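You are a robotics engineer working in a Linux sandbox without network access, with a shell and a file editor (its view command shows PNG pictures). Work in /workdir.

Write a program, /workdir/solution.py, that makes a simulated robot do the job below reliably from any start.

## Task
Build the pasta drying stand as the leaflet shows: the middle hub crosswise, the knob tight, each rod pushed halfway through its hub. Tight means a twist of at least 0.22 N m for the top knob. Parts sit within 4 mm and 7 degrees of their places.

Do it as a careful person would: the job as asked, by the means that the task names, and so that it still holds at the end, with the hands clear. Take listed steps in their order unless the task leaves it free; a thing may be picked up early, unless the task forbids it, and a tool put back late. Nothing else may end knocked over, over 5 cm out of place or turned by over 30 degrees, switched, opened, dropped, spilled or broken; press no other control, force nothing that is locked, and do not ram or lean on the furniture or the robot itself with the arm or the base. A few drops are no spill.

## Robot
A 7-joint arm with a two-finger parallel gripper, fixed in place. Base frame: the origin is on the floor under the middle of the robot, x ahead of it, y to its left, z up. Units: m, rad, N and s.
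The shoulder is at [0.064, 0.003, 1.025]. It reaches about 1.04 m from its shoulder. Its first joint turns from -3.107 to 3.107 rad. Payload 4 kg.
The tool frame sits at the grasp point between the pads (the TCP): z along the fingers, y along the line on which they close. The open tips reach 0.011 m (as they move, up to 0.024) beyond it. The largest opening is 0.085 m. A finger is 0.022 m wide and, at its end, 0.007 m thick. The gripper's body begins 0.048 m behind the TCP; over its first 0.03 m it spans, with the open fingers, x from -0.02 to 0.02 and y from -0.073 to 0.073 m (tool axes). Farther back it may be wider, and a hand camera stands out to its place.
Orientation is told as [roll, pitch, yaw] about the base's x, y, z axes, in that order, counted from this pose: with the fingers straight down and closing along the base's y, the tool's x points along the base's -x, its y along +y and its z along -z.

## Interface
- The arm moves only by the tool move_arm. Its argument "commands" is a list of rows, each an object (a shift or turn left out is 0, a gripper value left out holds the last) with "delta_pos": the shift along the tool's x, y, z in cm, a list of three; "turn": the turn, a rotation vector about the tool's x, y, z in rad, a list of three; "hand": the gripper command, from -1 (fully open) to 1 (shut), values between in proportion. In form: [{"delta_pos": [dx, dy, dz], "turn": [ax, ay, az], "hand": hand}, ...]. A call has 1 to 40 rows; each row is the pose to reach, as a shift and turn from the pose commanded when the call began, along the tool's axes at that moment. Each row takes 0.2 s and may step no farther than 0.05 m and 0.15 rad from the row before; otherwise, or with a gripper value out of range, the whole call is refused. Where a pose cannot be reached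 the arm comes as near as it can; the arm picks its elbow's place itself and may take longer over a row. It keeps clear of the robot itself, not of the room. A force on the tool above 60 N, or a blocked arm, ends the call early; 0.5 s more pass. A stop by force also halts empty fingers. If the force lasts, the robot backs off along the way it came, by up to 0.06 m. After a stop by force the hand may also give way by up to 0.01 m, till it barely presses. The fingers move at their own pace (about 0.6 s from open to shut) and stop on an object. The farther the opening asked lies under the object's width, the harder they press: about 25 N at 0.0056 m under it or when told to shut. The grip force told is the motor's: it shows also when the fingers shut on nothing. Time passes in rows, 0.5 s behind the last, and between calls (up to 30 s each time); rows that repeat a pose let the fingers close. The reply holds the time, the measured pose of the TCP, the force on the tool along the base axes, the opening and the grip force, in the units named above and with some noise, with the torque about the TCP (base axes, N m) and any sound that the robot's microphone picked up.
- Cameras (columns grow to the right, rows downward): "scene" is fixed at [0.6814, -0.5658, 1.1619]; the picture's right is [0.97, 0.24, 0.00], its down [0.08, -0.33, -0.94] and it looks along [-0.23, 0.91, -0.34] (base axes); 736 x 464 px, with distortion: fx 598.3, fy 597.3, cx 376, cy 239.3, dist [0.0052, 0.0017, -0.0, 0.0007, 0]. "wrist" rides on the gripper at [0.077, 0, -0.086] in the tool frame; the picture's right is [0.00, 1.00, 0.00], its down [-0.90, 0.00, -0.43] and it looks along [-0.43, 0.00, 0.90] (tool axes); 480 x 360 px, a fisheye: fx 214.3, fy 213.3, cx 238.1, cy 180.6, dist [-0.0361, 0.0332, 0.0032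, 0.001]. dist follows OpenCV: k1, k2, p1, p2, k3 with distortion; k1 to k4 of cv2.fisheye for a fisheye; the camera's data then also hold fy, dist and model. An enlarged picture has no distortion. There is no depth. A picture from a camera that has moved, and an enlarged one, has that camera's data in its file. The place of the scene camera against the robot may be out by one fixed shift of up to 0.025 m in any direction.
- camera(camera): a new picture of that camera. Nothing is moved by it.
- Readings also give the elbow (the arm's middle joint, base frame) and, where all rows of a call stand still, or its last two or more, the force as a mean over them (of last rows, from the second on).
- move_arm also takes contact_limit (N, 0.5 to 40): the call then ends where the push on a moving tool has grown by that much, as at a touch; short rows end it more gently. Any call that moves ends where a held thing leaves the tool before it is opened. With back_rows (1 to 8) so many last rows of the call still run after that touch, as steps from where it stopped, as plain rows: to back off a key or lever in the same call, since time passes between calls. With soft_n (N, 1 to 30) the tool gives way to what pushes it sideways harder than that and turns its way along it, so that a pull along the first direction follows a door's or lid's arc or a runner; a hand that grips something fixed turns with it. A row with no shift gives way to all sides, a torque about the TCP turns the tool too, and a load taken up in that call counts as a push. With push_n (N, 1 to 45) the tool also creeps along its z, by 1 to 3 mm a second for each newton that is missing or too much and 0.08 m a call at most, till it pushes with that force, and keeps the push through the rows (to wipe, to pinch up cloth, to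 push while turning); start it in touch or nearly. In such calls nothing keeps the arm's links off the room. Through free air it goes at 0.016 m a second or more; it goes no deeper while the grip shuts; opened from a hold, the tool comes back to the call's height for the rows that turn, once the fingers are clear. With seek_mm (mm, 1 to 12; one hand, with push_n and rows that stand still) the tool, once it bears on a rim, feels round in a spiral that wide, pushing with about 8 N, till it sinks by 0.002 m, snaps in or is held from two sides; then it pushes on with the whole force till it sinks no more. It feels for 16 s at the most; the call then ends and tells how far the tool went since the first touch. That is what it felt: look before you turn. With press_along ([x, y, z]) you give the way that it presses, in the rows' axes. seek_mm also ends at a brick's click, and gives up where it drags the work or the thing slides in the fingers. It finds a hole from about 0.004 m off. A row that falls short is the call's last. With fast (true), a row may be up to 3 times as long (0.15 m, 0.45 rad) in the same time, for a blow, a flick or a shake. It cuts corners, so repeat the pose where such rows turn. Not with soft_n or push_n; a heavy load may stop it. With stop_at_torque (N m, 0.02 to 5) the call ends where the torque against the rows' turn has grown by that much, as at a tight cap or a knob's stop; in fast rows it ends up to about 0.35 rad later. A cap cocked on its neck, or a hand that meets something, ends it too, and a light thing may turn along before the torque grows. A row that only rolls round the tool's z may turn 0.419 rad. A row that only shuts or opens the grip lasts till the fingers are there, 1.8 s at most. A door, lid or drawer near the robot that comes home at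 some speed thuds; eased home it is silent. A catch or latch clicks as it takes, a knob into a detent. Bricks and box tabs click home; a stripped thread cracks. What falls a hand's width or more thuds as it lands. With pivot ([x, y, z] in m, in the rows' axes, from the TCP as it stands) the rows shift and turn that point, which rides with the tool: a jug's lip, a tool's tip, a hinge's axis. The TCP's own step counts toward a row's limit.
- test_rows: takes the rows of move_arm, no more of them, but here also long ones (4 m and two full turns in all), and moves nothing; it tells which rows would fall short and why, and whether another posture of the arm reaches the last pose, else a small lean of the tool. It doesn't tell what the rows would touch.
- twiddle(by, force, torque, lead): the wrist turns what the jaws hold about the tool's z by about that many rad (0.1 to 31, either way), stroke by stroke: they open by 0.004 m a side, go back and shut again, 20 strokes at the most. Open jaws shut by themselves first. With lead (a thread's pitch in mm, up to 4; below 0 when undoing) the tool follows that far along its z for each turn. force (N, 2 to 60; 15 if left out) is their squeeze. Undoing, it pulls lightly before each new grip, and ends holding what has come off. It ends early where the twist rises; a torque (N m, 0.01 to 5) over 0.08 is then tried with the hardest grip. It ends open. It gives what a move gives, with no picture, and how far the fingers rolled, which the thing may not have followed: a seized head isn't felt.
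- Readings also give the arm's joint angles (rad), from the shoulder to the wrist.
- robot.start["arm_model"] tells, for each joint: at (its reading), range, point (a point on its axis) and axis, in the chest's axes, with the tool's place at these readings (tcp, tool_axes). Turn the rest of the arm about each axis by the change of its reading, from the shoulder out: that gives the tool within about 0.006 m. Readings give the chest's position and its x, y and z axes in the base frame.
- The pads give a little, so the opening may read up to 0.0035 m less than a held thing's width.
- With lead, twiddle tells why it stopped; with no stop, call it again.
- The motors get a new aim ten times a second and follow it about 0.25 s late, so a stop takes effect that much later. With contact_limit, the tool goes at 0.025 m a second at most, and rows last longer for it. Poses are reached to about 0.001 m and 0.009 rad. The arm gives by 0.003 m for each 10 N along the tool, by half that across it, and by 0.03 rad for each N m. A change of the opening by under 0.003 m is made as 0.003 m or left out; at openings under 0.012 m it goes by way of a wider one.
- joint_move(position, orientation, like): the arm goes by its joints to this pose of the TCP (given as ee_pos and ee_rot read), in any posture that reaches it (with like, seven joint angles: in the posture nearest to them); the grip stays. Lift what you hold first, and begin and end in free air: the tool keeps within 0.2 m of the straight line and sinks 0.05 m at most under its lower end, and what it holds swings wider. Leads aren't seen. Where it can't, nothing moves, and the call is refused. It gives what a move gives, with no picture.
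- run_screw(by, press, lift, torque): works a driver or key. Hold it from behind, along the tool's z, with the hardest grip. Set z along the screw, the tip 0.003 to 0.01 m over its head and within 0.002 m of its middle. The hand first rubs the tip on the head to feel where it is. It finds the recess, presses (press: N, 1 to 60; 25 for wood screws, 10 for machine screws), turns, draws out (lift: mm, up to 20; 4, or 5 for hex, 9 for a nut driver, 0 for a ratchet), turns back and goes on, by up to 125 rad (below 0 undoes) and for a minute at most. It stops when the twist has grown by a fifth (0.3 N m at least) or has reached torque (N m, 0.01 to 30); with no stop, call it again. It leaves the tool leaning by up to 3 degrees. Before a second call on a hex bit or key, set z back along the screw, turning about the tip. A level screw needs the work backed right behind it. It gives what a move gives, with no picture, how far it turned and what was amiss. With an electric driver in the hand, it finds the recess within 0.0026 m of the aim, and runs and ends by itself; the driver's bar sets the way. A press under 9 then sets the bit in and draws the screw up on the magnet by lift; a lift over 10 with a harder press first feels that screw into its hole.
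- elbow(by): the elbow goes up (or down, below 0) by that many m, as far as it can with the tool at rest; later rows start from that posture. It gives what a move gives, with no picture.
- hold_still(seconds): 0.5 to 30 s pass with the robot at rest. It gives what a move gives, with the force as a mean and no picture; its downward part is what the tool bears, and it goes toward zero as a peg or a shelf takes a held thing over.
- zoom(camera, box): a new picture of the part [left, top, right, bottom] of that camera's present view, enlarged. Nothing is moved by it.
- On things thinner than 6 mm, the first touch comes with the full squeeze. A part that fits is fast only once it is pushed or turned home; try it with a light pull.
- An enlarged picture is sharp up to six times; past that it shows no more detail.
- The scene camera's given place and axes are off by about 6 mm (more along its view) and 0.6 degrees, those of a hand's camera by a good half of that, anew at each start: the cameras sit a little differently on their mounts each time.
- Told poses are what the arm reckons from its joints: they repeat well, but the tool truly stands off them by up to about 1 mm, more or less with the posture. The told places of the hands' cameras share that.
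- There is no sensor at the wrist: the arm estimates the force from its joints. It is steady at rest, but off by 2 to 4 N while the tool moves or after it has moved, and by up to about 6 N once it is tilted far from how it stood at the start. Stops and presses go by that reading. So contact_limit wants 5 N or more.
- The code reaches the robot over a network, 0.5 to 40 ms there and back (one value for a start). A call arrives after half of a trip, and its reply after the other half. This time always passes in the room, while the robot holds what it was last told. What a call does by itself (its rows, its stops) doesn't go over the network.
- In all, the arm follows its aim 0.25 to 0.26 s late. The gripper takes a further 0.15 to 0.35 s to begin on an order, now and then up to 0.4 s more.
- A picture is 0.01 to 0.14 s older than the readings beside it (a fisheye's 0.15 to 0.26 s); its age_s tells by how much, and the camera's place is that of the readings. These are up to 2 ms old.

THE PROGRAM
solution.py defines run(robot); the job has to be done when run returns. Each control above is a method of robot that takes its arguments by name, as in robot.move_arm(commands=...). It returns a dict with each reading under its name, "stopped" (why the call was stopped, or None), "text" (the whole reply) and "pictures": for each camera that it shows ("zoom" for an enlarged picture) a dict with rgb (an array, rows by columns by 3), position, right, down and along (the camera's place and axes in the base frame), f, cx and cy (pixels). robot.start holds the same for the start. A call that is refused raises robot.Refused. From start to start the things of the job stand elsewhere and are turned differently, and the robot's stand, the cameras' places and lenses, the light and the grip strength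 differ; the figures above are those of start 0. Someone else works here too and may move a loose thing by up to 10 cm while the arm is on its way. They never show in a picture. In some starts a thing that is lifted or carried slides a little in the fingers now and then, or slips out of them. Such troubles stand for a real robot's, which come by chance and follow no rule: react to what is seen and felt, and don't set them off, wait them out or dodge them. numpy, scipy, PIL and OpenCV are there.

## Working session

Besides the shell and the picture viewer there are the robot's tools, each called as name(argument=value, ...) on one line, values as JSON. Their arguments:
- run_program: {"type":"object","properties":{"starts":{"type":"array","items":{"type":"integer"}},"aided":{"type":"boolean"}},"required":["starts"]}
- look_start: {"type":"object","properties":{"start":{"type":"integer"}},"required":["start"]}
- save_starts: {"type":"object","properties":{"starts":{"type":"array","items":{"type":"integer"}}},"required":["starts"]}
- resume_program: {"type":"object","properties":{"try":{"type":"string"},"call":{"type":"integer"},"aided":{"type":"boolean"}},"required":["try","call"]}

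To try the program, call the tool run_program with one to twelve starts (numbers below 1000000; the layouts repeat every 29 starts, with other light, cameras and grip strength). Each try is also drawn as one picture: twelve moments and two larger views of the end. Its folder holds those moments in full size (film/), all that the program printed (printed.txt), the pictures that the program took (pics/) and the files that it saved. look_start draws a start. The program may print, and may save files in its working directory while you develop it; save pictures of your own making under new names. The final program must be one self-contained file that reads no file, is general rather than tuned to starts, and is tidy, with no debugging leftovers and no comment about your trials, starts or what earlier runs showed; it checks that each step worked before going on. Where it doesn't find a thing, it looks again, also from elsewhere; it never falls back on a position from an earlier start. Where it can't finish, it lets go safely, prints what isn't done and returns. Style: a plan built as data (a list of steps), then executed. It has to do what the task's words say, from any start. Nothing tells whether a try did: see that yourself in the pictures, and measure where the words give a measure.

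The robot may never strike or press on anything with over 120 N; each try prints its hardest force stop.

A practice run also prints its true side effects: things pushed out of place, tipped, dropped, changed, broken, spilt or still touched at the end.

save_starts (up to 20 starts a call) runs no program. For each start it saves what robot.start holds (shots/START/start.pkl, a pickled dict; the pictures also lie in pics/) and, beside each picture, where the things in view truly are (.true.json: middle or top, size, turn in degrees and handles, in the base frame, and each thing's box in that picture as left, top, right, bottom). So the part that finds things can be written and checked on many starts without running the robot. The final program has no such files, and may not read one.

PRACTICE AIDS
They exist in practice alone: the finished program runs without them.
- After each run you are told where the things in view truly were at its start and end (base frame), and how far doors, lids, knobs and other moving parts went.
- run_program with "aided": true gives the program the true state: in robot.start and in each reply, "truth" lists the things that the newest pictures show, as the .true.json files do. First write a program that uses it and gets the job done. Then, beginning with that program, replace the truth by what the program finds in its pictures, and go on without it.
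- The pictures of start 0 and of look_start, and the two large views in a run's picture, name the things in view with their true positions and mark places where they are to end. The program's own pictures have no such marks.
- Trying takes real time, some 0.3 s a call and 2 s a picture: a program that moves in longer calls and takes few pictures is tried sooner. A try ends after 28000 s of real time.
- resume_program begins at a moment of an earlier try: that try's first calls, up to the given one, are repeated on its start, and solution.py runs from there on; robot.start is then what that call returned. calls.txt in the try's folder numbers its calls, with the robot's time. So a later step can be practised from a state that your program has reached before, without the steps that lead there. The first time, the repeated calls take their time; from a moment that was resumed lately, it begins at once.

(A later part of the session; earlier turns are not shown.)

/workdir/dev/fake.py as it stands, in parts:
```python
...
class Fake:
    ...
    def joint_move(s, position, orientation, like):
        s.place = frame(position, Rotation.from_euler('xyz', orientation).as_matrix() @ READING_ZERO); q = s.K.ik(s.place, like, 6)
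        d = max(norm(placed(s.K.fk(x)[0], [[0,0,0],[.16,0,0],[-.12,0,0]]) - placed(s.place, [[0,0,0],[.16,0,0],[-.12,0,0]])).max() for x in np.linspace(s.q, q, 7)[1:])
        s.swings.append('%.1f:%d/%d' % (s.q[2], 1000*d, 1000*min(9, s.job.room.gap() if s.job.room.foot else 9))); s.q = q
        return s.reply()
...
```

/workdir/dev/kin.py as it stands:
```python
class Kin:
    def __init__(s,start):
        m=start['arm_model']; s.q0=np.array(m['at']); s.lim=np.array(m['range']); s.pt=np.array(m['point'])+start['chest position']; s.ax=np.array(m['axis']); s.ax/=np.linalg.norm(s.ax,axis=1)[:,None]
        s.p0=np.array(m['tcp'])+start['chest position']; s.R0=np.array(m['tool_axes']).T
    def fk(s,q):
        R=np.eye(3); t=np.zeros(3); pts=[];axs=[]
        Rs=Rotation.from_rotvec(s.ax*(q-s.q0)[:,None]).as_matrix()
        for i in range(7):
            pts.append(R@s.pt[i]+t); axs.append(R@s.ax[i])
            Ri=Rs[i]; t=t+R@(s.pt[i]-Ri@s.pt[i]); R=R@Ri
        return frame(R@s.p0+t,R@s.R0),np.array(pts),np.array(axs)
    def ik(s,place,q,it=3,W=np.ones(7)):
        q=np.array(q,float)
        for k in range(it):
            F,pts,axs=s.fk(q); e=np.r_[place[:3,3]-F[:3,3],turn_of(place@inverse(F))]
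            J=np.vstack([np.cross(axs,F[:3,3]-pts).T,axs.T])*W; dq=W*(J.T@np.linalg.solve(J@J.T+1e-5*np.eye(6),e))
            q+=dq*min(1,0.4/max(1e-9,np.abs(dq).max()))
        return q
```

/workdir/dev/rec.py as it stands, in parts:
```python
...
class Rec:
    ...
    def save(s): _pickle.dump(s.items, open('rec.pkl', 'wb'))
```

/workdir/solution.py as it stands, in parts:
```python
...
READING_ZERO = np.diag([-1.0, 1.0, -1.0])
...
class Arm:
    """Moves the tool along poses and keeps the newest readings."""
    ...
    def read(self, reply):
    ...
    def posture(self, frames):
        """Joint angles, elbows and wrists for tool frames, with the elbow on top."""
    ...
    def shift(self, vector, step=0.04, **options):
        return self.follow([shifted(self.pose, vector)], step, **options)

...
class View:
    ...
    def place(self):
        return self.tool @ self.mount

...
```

```bash
cd /workdir; for s in 90 92 95 100 114; do echo == $s; n=$(grep -n "it found\|Refused" runs/018_start$s/log.txt | head -1); awk '{print}' runs/018_start$s/q.txt | cut -c1-130 | tail -22 | head -9; grep -v "^.\{0,20\} *\(fit\|identify\|best\)" runs/018_start$s/log.txt | tail -32 | head -5| cut -c1-150; done; grep -c joint_move runs/018*/q.txt
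```

```text
== 90
9 move_arm 7 [0.4632, 0.2373, 1.0619] [0.379, 0.215, 0.033, 1.625, -0.311, 1.096, 0.981] [0.2, 0.2, -0.2] 0.0853 []
10 move_arm 7 [0.5075, 0.2191, 1.0608] [0.229, 0.431, -0.016, 1.318, -0.347, 1.398, 1.627] [-0.2, 0.9, -0.1] 0.0853 []
13 move_arm 8 [0.4736, 0.244, 1.075] [0.518, 0.309, 0.094, 1.41, -0.161, 1.302, 0.815] [0.1, -0.7, -0.1] 0.0853 []
14 move_arm 8 [0.4386, 0.2684, 1.0857] [0.733, 0.363, 0.183, 1.283, -0.065, 1.501, 0.059] [1.1, 0.0, 0.5] 0.0853 []
17 move_arm 8 [0.429, 0.309, 1.0741] [0.963, 0.318, 0.272, 1.407, 0.031, 1.299, -0.7] [0.3, -0.9, -0.1] 0.0853 []
18 move_arm 8 [0.4188, 0.3496, 1.062] [1.255, 0.457, 0.44, 1.307, 0.164, 1.375, -1.475] [0.9, -1.6, 0.1] 0.0853 []
21 elbow 0 [0.4188, 0.3493, 1.0619] [1.253, 0.457, 0.44, 1.307, 0.164, 1.375, -1.475] [0.9, -1.6, 0.0] 0.0853 ['out of reach, appr
22 joint_move 0 [0.4191, 0.349, 1.0623] [0.988, 0.442, 0.005, 1.297, 0.356, 1.414, -1.628] [0.1, -0.7, -0.6] 0.0853 []
23 move_arm 8 [0.425, 0.3062, 1.0557] [0.873, 0.201, -0.077, 1.716, 0.48, 0.988, -1.15] [0.1, -2.2, -0.8] 0.0853 []
  43.7 #27    scan 
  44.7 #49    go [ 438   -6 1053] [35  0 25]
  61.1 #52    scan 
  62.2 #60    go [ 261  171 1053] [35  0 25]
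  71.7 #63    scan 
== 92
445 joint_move 0 [0.3889, 0.1905, 0.9332] [0.749, 0.094, 0.091, 2.304, 0.476, 0.367, -0.829] [0.8, 0.2, 0.0] 0.0097 []
446 move_arm 4 [0.2892, 0.1942, 0.9862] [0.981, -0.093, -0.117, 2.264, 0.531, 0.841, -1.466] [0.8, -1.3, -1.0] 0.0097 []
447 move_arm 4 [0.2419, 0.3029, 1.0036] [1.133, 0.117, -0.3, 1.991, 0.545, 1.068, -1.747] [2.3, -0.8, -0.6] 0.0097 []
448 move_arm 4 [0.1925, 0.4101, 1.0213] [1.307, 0.332, -0.354, 1.667, 0.586, 1.274, -1.892] [2.1, -2.8, 0.8] 0.0097 []
452 elbow 0 [0.1927, 0.4096, 1.0212] [1.306, 0.33, -0.354, 1.669, 0.586, 1.272, -1.89] [1.5, -2.1, 0.3] 0.0097 ['out of reach, app
453 move_arm 3 [0.1227, 0.4232, 1.0002] [1.463, 0.398, -0.382, 1.648, 0.595, 1.314, -2.073] [1.5, -0.1, 0.8] 0.0097 []
454 elbow 0 [0.1231, 0.423, 1.0005] [1.461, 0.398, -0.382, 1.648, 0.593, 1.314, -2.072] [1.6, -0.2, 0.9] 0.0097 ['out of reach, ap
456 elbow 0 [0.1231, 0.423, 1.0005] [1.461, 0.398, -0.382, 1.648, 0.593, 1.314, -2.072] [1.6, -0.2, 0.9] 0.0097 ['out of reach, ap
458 elbow 0 [0.1231, 0.423, 1.0005] [1.461, 0.398, -0.382, 1.648, 0.593, 1.314, -2.072] [1.6, -0.2, 1.0] 0.0097 ['out of reach, ap
 767.8 #459    fetch 
 767.8 #459    go [ 192  410 1021] [-2  0 26]
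 768.7 #461   start_rod 
 768.7 #461    fetch 
 768.7 #461    go [ 192  410 1021] [-2  0 26]
== 95
76 move_arm 5 [0.2219, 0.1591, 1.0587] [0.438, -0.372, -0.602, 2.129, 0.218, 1.162, -1.272] [2.7, -0.5, -3.1] 0.0851 []
82 elbow 0 [0.2223, 0.1596, 1.0592] [0.651, -0.328, -0.485, 2.129, 0.291, 1.19, -1.393] [-0.2, -0.7, -1.2] 0.0851 ['out of reach, 
83 joint_move 0 [0.2221, 0.1594, 1.0591] [1.302, -0.286, -0.059, 2.143, 0.442, 1.285, -1.66] [-0.4, 0.1, -3.2] 0.0851 []
84 move_arm 5 [0.1339, 0.2477, 1.059] [1.398, -0.042, -0.354, 1.953, 0.403, 1.4, -2.03] [-0.3, -0.5, 0.2] 0.0851 []
85 joint_move 0 [0.1341, 0.2475, 1.0592] [1.625, -0.047, -0.138, 1.96, 0.408, 1.405, -2.04] [-0.1, 0.0, 0.4] 0.0851 []
86 move_arm 5 [0.0447, 0.3361, 1.0578] [1.272, 0.332, -0.911, 1.656, 0.562, 1.62, -2.443] [0.2, -0.7, 0.2] 0.0851 []
90 elbow 0 [0.0449, 0.3359, 1.058] [1.271, 0.33, -0.911, 1.658, 0.562, 1.618, -2.443] [0.3, -0.7, 0.2] 0.0851 ['out of reach, appr
92 elbow 0 [0.0449, 0.3359, 1.058] [1.271, 0.33, -0.911, 1.658, 0.562, 1.618, -2.443] [0.3, -0.7, 0.2] 0.0851 ['out of reach, appr
94 elbow 0 [0.0449, 0.3359, 1.058] [1.271, 0.33, -0.911, 1.658, 0.562, 1.618, -2.443] [0.3, -0.7, 0.2] 0.0851 ['out of reach, appr
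  58.9 #51    scan 
  59.9 #61    go [ 400  -17 1059] [-10   0  25]
  73.9 #67    scan 
  74.9 #71    go [ 222  159 1059] [-10   0  25]
  84.5 #76    scan 
== 100
748 joint_move 0 [0.3925, 0.1697, 1.0571] [0.264, -0.091, 0.003, 2.011, -0.328, 0.883, 0.791] [-2.0, -0.1, 2.4] 0.0236 []
749 move_arm 5 [0.3046, 0.2586, 1.0579] [0.372, -0.18, -0.321, 2.066, -0.182, 0.815, 0.281] [-1.3, -0.3, 1.9] 0.0236 []
750 move_arm 5 [0.2153, 0.3464, 1.0585] [0.415, -0.115, -0.756, 1.988, 0.061, 0.819, -0.333] [-0.6, -1.9, 0.9] 0.0236 []
753 joint_move 0 [0.2156, 0.3458, 1.0585] [1.192, -0.098, -0.072, 2.007, 0.201, 0.833, -0.489] [-1.7, 1.3, 3.0] 0.0236 []
754 move_arm 5 [0.1272, 0.4354, 1.0577] [1.356, 0.101, -0.283, 1.817, 0.4, 0.935, -0.942] [-3.1, 1.7, 0.3] 0.0236 []
755 move_arm 5 [0.0402, 0.5229, 1.0567] [1.534, 0.349, -0.389, 1.522, 0.565, 1.11, -1.215] [-2.0, -2.4, 3.3] 0.0236 []
761 elbow 0 [0.0401, 0.523, 1.0571] [1.534, 0.347, -0.391, 1.524, 0.565, 1.108, -1.215] [-2.0, -2.5, 3.3] 0.0236 ['out of reach, a
763 elbow 0 [0.0401, 0.523, 1.0571] [1.534, 0.347, -0.391, 1.524, 0.565, 1.108, -1.215] [-1.9, -2.5, 3.3] 0.0236 ['out of reach, a
765 elbow 0 [0.0401, 0.5229, 1.0571] [1.534, 0.347, -0.391, 1.524, 0.565, 1.108, -1.215] [-1.9, -2.5, 3.3] 0.0236 ['out of reach, 
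1105.6 #764     search 
1105.6 #764      go [ 165  644 1069] [51  0 11]
1106.5 #766   start_rod 
1106.5 #766    fetch 
1106.5 #766     search 
== 114
200 move_arm 8 [0.2847, 0.3351, 1.0047] [1.012, 0.059, -0.065, 2.011, 0.19, 0.745, -0.489] [-3.9, -1.3, 0.2] 0.04 []
201 move_arm 1 [0.2853, 0.3356, 1.0041] [1.016, 0.059, -0.066, 2.014, 0.208, 0.737, -0.506] [-1.9, 0.9, -0.9] 0.0544 []
202 move_arm 4 [0.2699, 0.3226, 1.0555] [1.018, -0.038, -0.084, 1.936, 0.175, 0.913, -0.478] [-1.8, 0.3, -1.1] 0.0544 []
203 move_arm 5 [0.1789, 0.2492, 0.9858] [1.138, -0.248, -0.23, 2.37, 0.332, 0.686, -0.894] [-1.3, 1.3, 1.7] 0.0544 []
206 move_arm 1 [0.179, 0.2492, 0.9856] [1.14, -0.246, -0.227, 2.368, 0.328, 0.686, -0.888] [-1.4, 1.2, 1.5] 0.0444 []
207 move_arm 5 [0.1066, 0.3592, 0.9346] [1.382, 0.227, -0.456, 2.135, 0.7, 0.827, -1.81] [-2.1, -0.5, 0.4] 0.0444 []
208 elbow 0 [0.1066, 0.359, 0.9348] [1.381, 0.223, -0.456, 2.138, 0.7, 0.824, -1.81] [-2.0, -0.6, 0.5] 0.0444 ['out of reach, appr
210 elbow 0 [0.1066, 0.359, 0.9348] [1.381, 0.223, -0.456, 2.138, 0.7, 0.824, -1.808] [-2.0, -0.6, 0.7] 0.0444 ['out of reach, app
212 elbow 0 [0.1066, 0.359, 0.9348] [1.381, 0.223, -0.456, 2.138, 0.7, 0.824, -1.808] [-2.0, -0.5, 0.6] 0.0444 ['out of reach, app
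 285.9 #206    go [-37 579 834] [ 6  0 20]
 288.5 #209   fetch 
 288.5 #209    search 
 288.5 #209    go [-37 579 834] [ 6  0 20]
 289.5 #211   fetch 
runs/018_start100/q.txt:11
runs/018_start114/q.txt:8
runs/018_start87/q.txt:13
runs/018_start88/q.txt:11
runs/018_start90/q.txt:4
runs/018_start91/q.txt:8
runs/018_start92/q.txt:13
runs/018_start95/q.txt:6
```

```bash
cd /workdir; cut -c1-130 runs/018_start90/q.txt | tail -14; tail -25 runs/018_start90/log.txt | cut -c1-150 | head -12; sed -n 20,64p runs/018_start90/log.txt | cut -c1-160
```

```text
23 move_arm 8 [0.425, 0.3062, 1.0557] [0.873, 0.201, -0.077, 1.716, 0.48, 0.988, -1.15] [0.1, -2.2, -0.8] 0.0853 []
24 move_arm 8 [0.4328, 0.2639, 1.051] [0.578, 0.0, -0.031, 2.032, -0.012, 0.506, 0.005] [0.7, -1.2, 0.2] 0.0853 []
27 move_arm 3 [0.4013, 0.3128, 1.0534] [0.695, 0.096, -0.113, 1.834, 0.145, 0.784, -0.272] [0.3, -1.6, 1.3] 0.0853 []
50 move_arm 4 [0.4141, 0.2061, 1.0526] [0.499, -0.035, 0.014, 1.97, -0.075, 0.771, 0.171] [1.0, -1.6, -0.1] 0.0853 []
51 move_arm 4 [0.4263, 0.1012, 1.0536] [0.353, -0.091, 0.234, 2.019, -0.246, 0.836, 0.63] [0.9, -1.8, 0.2] 0.0853 []
52 move_arm 4 [0.4376, -0.006, 1.0532] [0.201, -0.049, 0.483, 1.981, -0.396, 0.953, 1.087] [1.4, -1.4, -0.2] 0.0853 []
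61 joint_move 0 [0.4375, -0.0053, 1.0529] [-0.283, -0.031, 0.016, 1.969, -0.422, 0.962, 1.112] [1.3, -0.9, -0.3] 0.0853 []
62 move_arm 5 [0.3492, 0.0827, 1.0525] [-0.201, -0.29, -0.161, 2.164, -0.384, 0.932, 0.827] [0.2, -1.3, 1.0] 0.0853 []
63 move_arm 5 [0.2608, 0.1708, 1.054] [-0.19, -0.525, -0.461, 2.22, -0.442, 1.012, 0.51] [0.4, -1.4, 1.3] 0.0853 []
69 elbow 0 [0.2612, 0.1705, 1.0538] [0.232, -0.449, -0.281, 2.225, -0.208, 0.92, 0.185] [0.4, -1.6, 1.0] 0.0853 ['out of reach, ap
70 move_arm 5 [0.1725, 0.2596, 1.0537] [0.145, -0.525, -0.766, 2.14, -0.274, 0.976, -0.201] [1.6, -1.4, 0.3] 0.0853 []
71 elbow 0 [0.1723, 0.2593, 1.0534] [0.759, -0.332, -0.515, 2.147, 0.129, 0.939, -0.723] [1.2, -0.4, -0.1] 0.0853 ['out of reach, 
72 joint_move 0 [0.1722, 0.2592, 1.053] [1.443, -0.279, -0.065, 2.159, 0.379, 1.009, -1.058] [1.3, -1.5, 1.3] 0.0853 []
73 move_arm 5 [0.0846, 0.3482, 1.0531] [2.71, -0.056, 0.819, 1.974, 0.515, 1.131, -1.485] [0.7, -1.3, 0.0] 0.0853 []
  87.9 #77    go [ 698  262 1064] [35  0 11]
  87.9 #78   search 
  87.9 #78    go [ 203  473 1064] [35  0 11]
  87.9 #79   search 
  87.9 #79    go [ 203  473 1064] [35  0 11]
  87.9 #80   search 
  87.9 #80    go [ 203  473 1064] [35  0 11]
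  87.9 #81   search 
  87.9 #81    go [ 203  473 1064] [35  0 11]
  87.9 #82   search 
  87.9 #82    go [ 203  473 1064] [35  0 11]
  87.9 #83   search 
  44.7 #30     identify v8 knob 0.96 [395.9 180.3 768. ] moved [ 0.5 -3.3 -5.3] [ 0.   0.  -1.5] err [-0.1 -0.7 -1. ] tilt 0
  44.7 #31     identify v9 hub 0.95 [236.2 575.8 764.8] moved [ 14.9 -21.8  -8.5] [  0.    0.  133.2] err [-1.8 -0.2 -1.2] tilt 0
  44.7 #32     identify v10 hub 0.95 [214.4 519.4 765.1] moved [-22.   26.9  -8.2] [  0.    0.  134.1] err [-1.6 -0.6 -0.9] tilt 0
  44.7 #33     identify v11 collar 0.90 [334.3 470.6 769.3] moved [-4.1  2.1 -4. ] [ 0.   0.  45.5] err [-0.7 -0.4 -0.7] tilt 0
  44.7 #34     identify v12 collar 0.90 [300.7 655.4 769.4] moved [-7.6  3.8 -3.9] [ 0.   0.  37.6] err [-1.3  0.4 -0.6] tilt 0
  44.7 #35     identify v13 collar 0.28 [247.7 271.6 764.3] moved [-30.7  19.   -9. ] [84.9 35.2 35.2] err [  77.7 -106.4   -5.7] tilt 0
  44.7 #36     identify v14 collar 0.27 [255.3 474.2 764.5] moved [ 7.  23.7 -8.9] [ 42.4 100.2 100.2] err [-79.7   3.2  -5.5] tilt 0
  44.7 #37     identify v15 collar 0.40 [508.7  70.4 764.2] moved [11.4 30.9 -9.1] [ 41.7 100.9 100.9] err [ 173.7 -400.6   -5.8] tilt 0
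  44.7 #38     identify v16 collar 0.09 [393.7 236.  764.2] moved [ 16.4 -28.6  -9.1] [84.9 35.2 35.2] err [  58.7 -235.    -5.8] tilt 0
  44.7 #39     identify v17 collar 0.00 [203.  372.6 764.3] moved [14.7 27.1 -9. ] [63.2 78.  78. ] err [33.  -5.4 -5.7] tilt 0
  44.7 #40     identify v18 collar 0.44 [416.7 579.7 764.4] moved [27.3  0.2 -9. ] [77.1 55.3 55.3] err [ 81.7 108.7  -5.6] tilt 0
  44.7 #41     identify v19 collar 0.26 [505.3 168.9 764.2] moved [-25.   -8.6  -9.1] [ 41.6 101.  101. ] err [ 170.3 -302.1   -5.8] tilt 0
  44.7 #42     identify v20 collar 0.45 [563.5  37.2 764.2] moved [30.1 27.7 -9.1] [ 41.7 100.9 100.9] err [ 228.5 -433.8   -5.8] tilt 0
  44.7 #43     best/11 v21 rod 0.98 [580.4 177.1 770.2] moved [-2.3  1.1 -0.1] [-0.   0.   0.1] err [ 0.4  0.1 -0.8] tilt 90
  44.7 #44     best/11 v22 rod 0.97 [605.8 149.8 769.8] moved [-4.9 -0.2 -0.6] [-0.   0.   0.2] err [-0.2 -1.2 -1.2] tilt 90
  44.7 #45     best/11 v23 rod 0.96 [554.6 203.6 770. ] moved [-6.1 -2.4 -0.3] [-0.   0.   0.2] err [ 0.6  0.6 -1. ] tilt 90
  44.7 #46     best/11 v24 rod 0.65 [631.8 112.8 771.1] moved [ -7.  -11.1   0.8] [-0.   0.   0.1] err [ -0.2 -11.2   0.1] tilt 90
  44.7 #47     best/11 v25 rod 0.58 [660.2  88.  771. ] moved [-6.5 -9.9  0.7] [-0.   0.   0.1] err [  2.2 -10.    0. ] tilt 90
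  44.7 #48     best/11 v26 rod 0.39 [722.8 151.7 770.8] moved [-20.  -22.2   0.5] [-0.   0.   0.2] err [64.8 53.7 -0.2] tilt 90
  44.7 #49     best/11 v27 rod 0.26 [144.6 528.5 770.3] moved [ 11.8 -13.5   0. ] [ 0.  0. -0.] err [-409.4  325.5   -0.7] tilt 90
  44.7 #49    go [ 438   -6 1053] [35  0 25]
  61.1 #52    scan 
  62.2 #55     identify v29 hub 0.85 [150.8 455.7 765.2] moved [-26.   23.4  -8.1] [  0.    0.  139.8] err [-1.2 -0.3 -0.8] tilt 0
  62.2 #56     identify v30 collar 0.11 [167.4 510.2 769.3] moved [-9.3 20.9 -4. ] [ 0.   0.  67.3] err [ -2.6 132.2  -0.7] tilt 0
  62.2 #57     identify v31 collar 0.75 [168.5 377.2 769. ] moved [-5.2  8.  -4.3] [ 0.   0.  25.8] err [-1.5 -0.8 -1. ] tilt 0
  62.2 #58     best/11 v32 rod 0.99 [631.6 124.7 770.7] moved [0.5 1.  0.4] [ 0.  -0.   0.2] err [-0.4  0.7 -0.3] tilt 90
  62.2 #59     best/11 v33 rod 0.98 [657.9  98.6 770.5] moved [-1.2  0.9  0.2] [ 0.  -0.   0.2] err [-0.1  0.6 -0.5] tilt 90
  62.2 #60     best/11 v34 rod 0.55 [683.   67.8 770.6] moved [-2.1 -1.9  0.2] [ 0.1 -0.1 -1.1] err [-1.  -4.2 -0.4] tilt 90
  62.2 #60    go [ 261  171 1053] [35  0 25]
  71.7 #63    scan 
  72.7 #66     best/11 v36 rod 0.22 [161.5 498.6 770.3] moved [ 20.7 -21.6   0. ] [-0. -0. -0.] err [-392.5  295.6   -0.7] tilt 90
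  72.7 #67     best/11 v37 rod 0.45 [411.  477.6 769.9] moved [ 20.2 -22.6  -0.5] [ 0.   0.  -0.4] err [-143.   274.6   -1.1] tilt 90
  72.7 #68     best/11 v38 rod 0.13 [764.6 168.2 770.2] moved [ -0.2 -24.1  -0.1] [-0. -0.  0.] err [80.6 96.2 -0.8] tilt 90
  72.7 #68    go [  84  348 1053] [35  0 25]
  86.9 #73    scan 
  87.9 #76     best/11 v40 rod 0.28 [187.9 470.2 770.4] moved [ 21.1 -21.2   0.1] [ 0.   0.  -0.4] err [-366.1  267.2   -0.6] tilt 90
  87.9 #77     best/11 v41 rod 0.45 [396.8 492.  769.5] moved [ 14.  -17.5  -0.8] [ 0.   0.  -0.2] err [-157.2  289.    -1.5] tilt 90
  87.9 #77    go [ 698  262 1064] [35  0 11]
  87.9 #78   search 
  87.9 #78    go [ 203  473 1064] [35  0 11]
  87.9 #79   search 
  87.9 #79    go [ 203  473 1064] [35  0 11]
  87.9 #80   search 
  87.9 #80    go [ 203  473 1064] [35  0 11]
  87.9 #81   search 
```

```bash
cd /workdir; cat src/[a-d]_*.py > solution.py; cat >> solution.py <<'EOF'

def run(robot):
    s = robot.start
    arm = Arm.__new__(Arm); arm.robot = robot; arm.shoulder = np.array([0.064, 0.003, 1.025]); arm.upper, arm.fore, arm.hand = 0.421, 0.314, 0.31
    arm.read(s); like = arm.posture(arm.place[None])[0][0]; print(arm.joints, like.round(2), s['ee_rot'], s['ee_pos'])
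    def jm(tag, like, d=(0, 0, 0)):
        try:
            r = robot.joint_move(position=list(np.add(s['ee_pos'], d)), orientation=s['ee_rot'], **({} if like is None else dict(like=list(map(float, like)))))
            print(tag, r['t'], r['joint angles'], r['elbow'])
        except robot.Refused as e: print(tag, e)
    jm('ideal', like)
    jm('same', arm.joints)
    jm('none', None)
    jm('half', (like + arm.joints) / 2)
    jm('ideal', like)
    jm('up', like, (0, 0, 0.05))
    jm('up', like, (0.05, 0, 0.05))
    jm('up', like, (0.1, 0, 0.1))
EOF
```

```text
(no output)
```

resume_program(try="018_start114", call=208)

```text
start 114: the program ran to its end; ended at 295 s after 8 calls; force stops 0; side effects: none; picture: runs/019_start114/film.png
truly, at the start (base frame, m): marble foot middle [0.29, 0.339, 0.89], turned -50.0 degrees; collar middle [0.078, 0.684, 0.77], turned 35.0 degrees; hub middle [0.064, 0.532, 0.766], turned -40.0 degrees; collar middle [0.093, 0.581, 0.77], turned -108.0 degrees; hub middle [0.285, 0.596, 0.766], turned 85.0 degrees; collar middle [-0.014, 0.584, 0.77], turned -173.0 degrees; hub middle [0.237, 0.691, 0.766], turned 167.0 degrees; drying rod middle [0.467, 0.281, 0.771], turned -45.0 degrees; drying rod middle [0.494, 0.255, 0.771], turned -45.0 degrees; drying rod middle [0.52, 0.229, 0.771], turned -45.0 degrees; drying rod middle [0.546, 0.203, 0.771], turned -45.0 degrees; drying rod middle [0.573, 0.177, 0.771], turned -45.0 degrees; drying rod middle [0.599, 0.151, 0.771], turned -45.0 degrees; top knob middle [0.146, 0.389, 0.769], turned 163.0 degrees; pasta board middle [0.341, 0.407, 0.756], turned -45.0 degrees; pasta stand leaflet middle [0.54, 0.582, 0.873], turned -45.0 degrees
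truly, at the end (base frame, m): marble foot middle [0.29, 0.339, 0.89], turned -50.0 degrees; collar middle [0.29, 0.339, 0.904], turned 40.0 degrees; hub middle [0.29, 0.339, 0.936], turned -140.0 degrees; collar middle [0.289, 0.339, 0.84], turned -140.0 degrees; hub middle [0.29, 0.34, 0.872], turned 130.0 degrees; collar middle [-0.014, 0.584, 0.77], turned -173.0 degrees; hub middle [0.237, 0.691, 0.766], turned 167.0 degrees; drying rod middle [0.467, 0.281, 0.771], turned -45.0 degrees; drying rod middle [0.494, 0.255, 0.771], turned -45.0 degrees; drying rod middle [0.52, 0.229, 0.771], turned -45.0 degrees; drying rod middle [0.546, 0.203, 0.771], turned -45.0 degrees; drying rod middle [0.573, 0.177, 0.771], turned -45.0 degrees; drying rod middle [0.599, 0.151, 0.771], turned -45.0 degrees; top knob middle [0.146, 0.389, 0.769], turned 163.0 degrees; pasta board middle [0.341, 0.407, 0.756], turned -45.0 degrees; pasta stand leaflet middle [0.54, 0.582, 0.873], turned -45.0 degrees
[ 1.381  0.223 -0.456  2.138  0.7    0.824 -1.81 ] [ 1.79  0.19  0.    2.16  0.58  0.76 -1.7 ] [0.0, 0.408, -2.637] [0.1066, 0.3589, 0.9347]
ideal it found no way there; nothing moved
same 289.3 [1.381, 0.223, -0.456, 2.138, 0.7, 0.824, -1.808] [0.0829, 0.0881, 1.436]
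none 290.0 [1.381, 0.223, -0.456, 2.138, 0.7, 0.824, -1.808] [0.0829, 0.0881, 1.436]
half 291.3 [1.555, 0.204, -0.248, 2.143, 0.644, 0.791, -1.751] [0.0669, 0.083, 1.4371]
ideal it found no way there; nothing moved
up 292.6 [1.705, 0.106, -0.07, 2.054, 0.506, 0.918, -1.567] [0.0591, 0.044, 1.4433]
up 293.7 [1.588, 0.093, -0.014, 2.066, 0.49, 0.85, -1.401] [0.0649, 0.0393, 1.4439]
up 295.2 [1.477, 0.031, 0.042, 1.953, 0.401, 0.944, -1.133] [0.0669, 0.0132, 1.4451]
```

```bash
cd /workdir; ls runs/019_start114/film | head -20; python3 -c "
from PIL import Image
im=Image.open('runs/019_start114/film.png'); print(im.size); w,h=im.size; im.crop((0,h//2,w,h)).save('tmp/m.png')"
```

```text
00_0s.png
01_21s.png
02_44s.png
03_63s.png
04_79s.png
05_96s.png
06_120s.png
07_144s.png
08_173s.png
09_205s.png
10_255s.png
11_295s.png
(1280, 1000)
```

View /workdir/tmp/m.png

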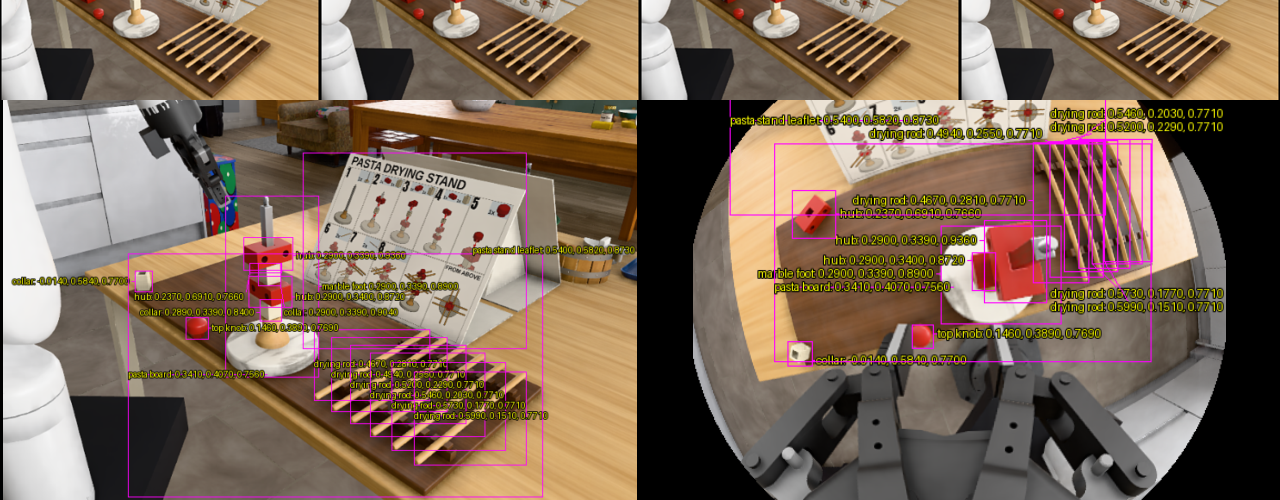

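```bash
cd /workdir; cat src/[a-d]_*.py dev/kin.py > solution.py; cat >> solution.py <<'EOF'

def run(robot):
    arm = Arm(robot); K = Kin(robot.start)
    arm.shift(0.1 * Z)
    def jm(q):
        F = K.fk(np.array(q, float))[0]
        try:
            r = robot.joint_move(position=F[:3, 3].tolist(), orientation=Rotation.from_matrix(F[:3, :3] @ READING_ZERO).as_euler('xyz').tolist(), like=list(map(float, q)))
            d = np.abs(np.array(r['joint angles']) - q).max()
            return 'ok' if d < 0.1 else 'q1=%.2f' % r['joint angles'][0]
        except robot.Refused as e: return 'NO' if 'no way' in str(e) else str(e)[:30]
    for q2, q4, q6, q5, q7 in ((0.2, 1.4, 1.3, 0, 0), (0.2, 2.14, 0.76, 0, 0), (0.2, 2.14, 0.76, 0.58, -1.7), (-0.25, 1.9, 1.2, 0, 0), (0.6, 1.0, 1.3, 0, 0)):
        print(q2, q4, q7, jm([1.2, q2, 0, q4, q5, q6, q7]), [(q1, jm([q1, q2, 0, q4, q5, q6, q7])) for q1 in (1.6, 1.75, 1.85, 2.0, 2.2, 1.9, 1.6)])
EOF
```

```text
(no output)
```

run_program(starts=[114])

```text
start 114: the program ran to its end; ended at 41 s after 41 calls; force stops 0; side effects: none; picture: runs/020_start114/film.png
truly, at the start (base frame, m): marble foot middle [0.29, 0.339, 0.89], turned -50.0 degrees; collar middle [0.078, 0.684, 0.77], turned 35.0 degrees; hub middle [0.064, 0.532, 0.766], turned -40.0 degrees; collar middle [0.093, 0.581, 0.77], turned -108.0 degrees; hub middle [0.285, 0.596, 0.766], turned 85.0 degrees; collar middle [-0.014, 0.584, 0.77], turned -173.0 degrees; hub middle [0.237, 0.691, 0.766], turned 167.0 degrees; drying rod middle [0.467, 0.281, 0.771], turned -45.0 degrees; drying rod middle [0.494, 0.255, 0.771], turned -45.0 degrees; drying rod middle [0.52, 0.229, 0.771], turned -45.0 degrees; drying rod middle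 [0.546, 0.203, 0.771], turned -45.0 degrees; drying rod middle [0.573, 0.177, 0.771], turned -45.0 degrees; drying rod middle [0.599, 0.151, 0.771], turned -45.0 degrees; top knob middle [0.146, 0.389, 0.769], turned 163.0 degrees; pasta board middle [0.341, 0.407, 0.756], turned -45.0 degrees; pasta stand leaflet middle [0.54, 0.582, 0.873], turned -45.0 degrees
truly, at the end (base frame, m): marble foot middle [0.293, 0.336, 0.89], turned -46.0 degrees; collar middle [0.078, 0.684, 0.77], turned 35.0 degrees; hub middle [0.064, 0.532, 0.766], turned -40.0 degrees; collar middle [0.093, 0.581, 0.77], turned -108.0 degrees; hub middle [0.285, 0.596, 0.766], turned 85.0 degrees; collar middle [-0.014, 0.584, 0.77], turned -173.0 degrees; hub middle [0.237, 0.691, 0.766], turned 167.0 degrees; drying rod middle [0.467, 0.281, 0.771], turned -45.0 degrees; drying rod middle [0.494, 0.255, 0.771], turned -45.0 degrees; drying rod middle [0.52, 0.229, 0.771], turned -45.0 degrees; drying rod middle [0.546, 0.203, 0.771], turned -45.0 degrees; drying rod middle [0.573, 0.177, 0.771], turned -45.0 degrees; drying rod middle [0.599, 0.151, 0.771], turned -45.0 degrees; top knob middle [0.146, 0.389, 0.769], turned 163.0 degrees
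0.2 1.4 0 ok [(1.6, 'NO'), (1.75, 'NO'), (1.85, 'NO'), (2.0, 'NO'), (2.2, 'NO'), (1.9, 'NO'), (1.6, 'NO')]
0.2 2.14 0 ok [(1.6, 'ok'), (1.75, 'NO'), (1.85, 'NO'), (2.0, 'NO'), (2.2, 'NO'), (1.9, 'NO'), (1.6, 'ok')]
0.2 2.14 -1.7 ok [(1.6, 'ok'), (1.75, 'NO'), (1.85, 'NO'), (2.0, 'NO'), (2.2, 'NO'), (1.9, 'NO'), (1.6, 'ok')]
-0.25 1.9 0 ok [(1.6, 'ok'), (1.75, 'ok'), (1.85, 'NO'), (2.0, 'NO'), (2.2, 'NO'), (1.9, 'NO'), (1.6, 'ok')]
0.6 1.0 0 ok [(1.6, 'ok'), (1.75, 'ok'), (1.85, 'NO'), (2.0, 'NO'), (2.2, 'NO'), (1.9, 'NO'), (1.6, 'ok')]
```

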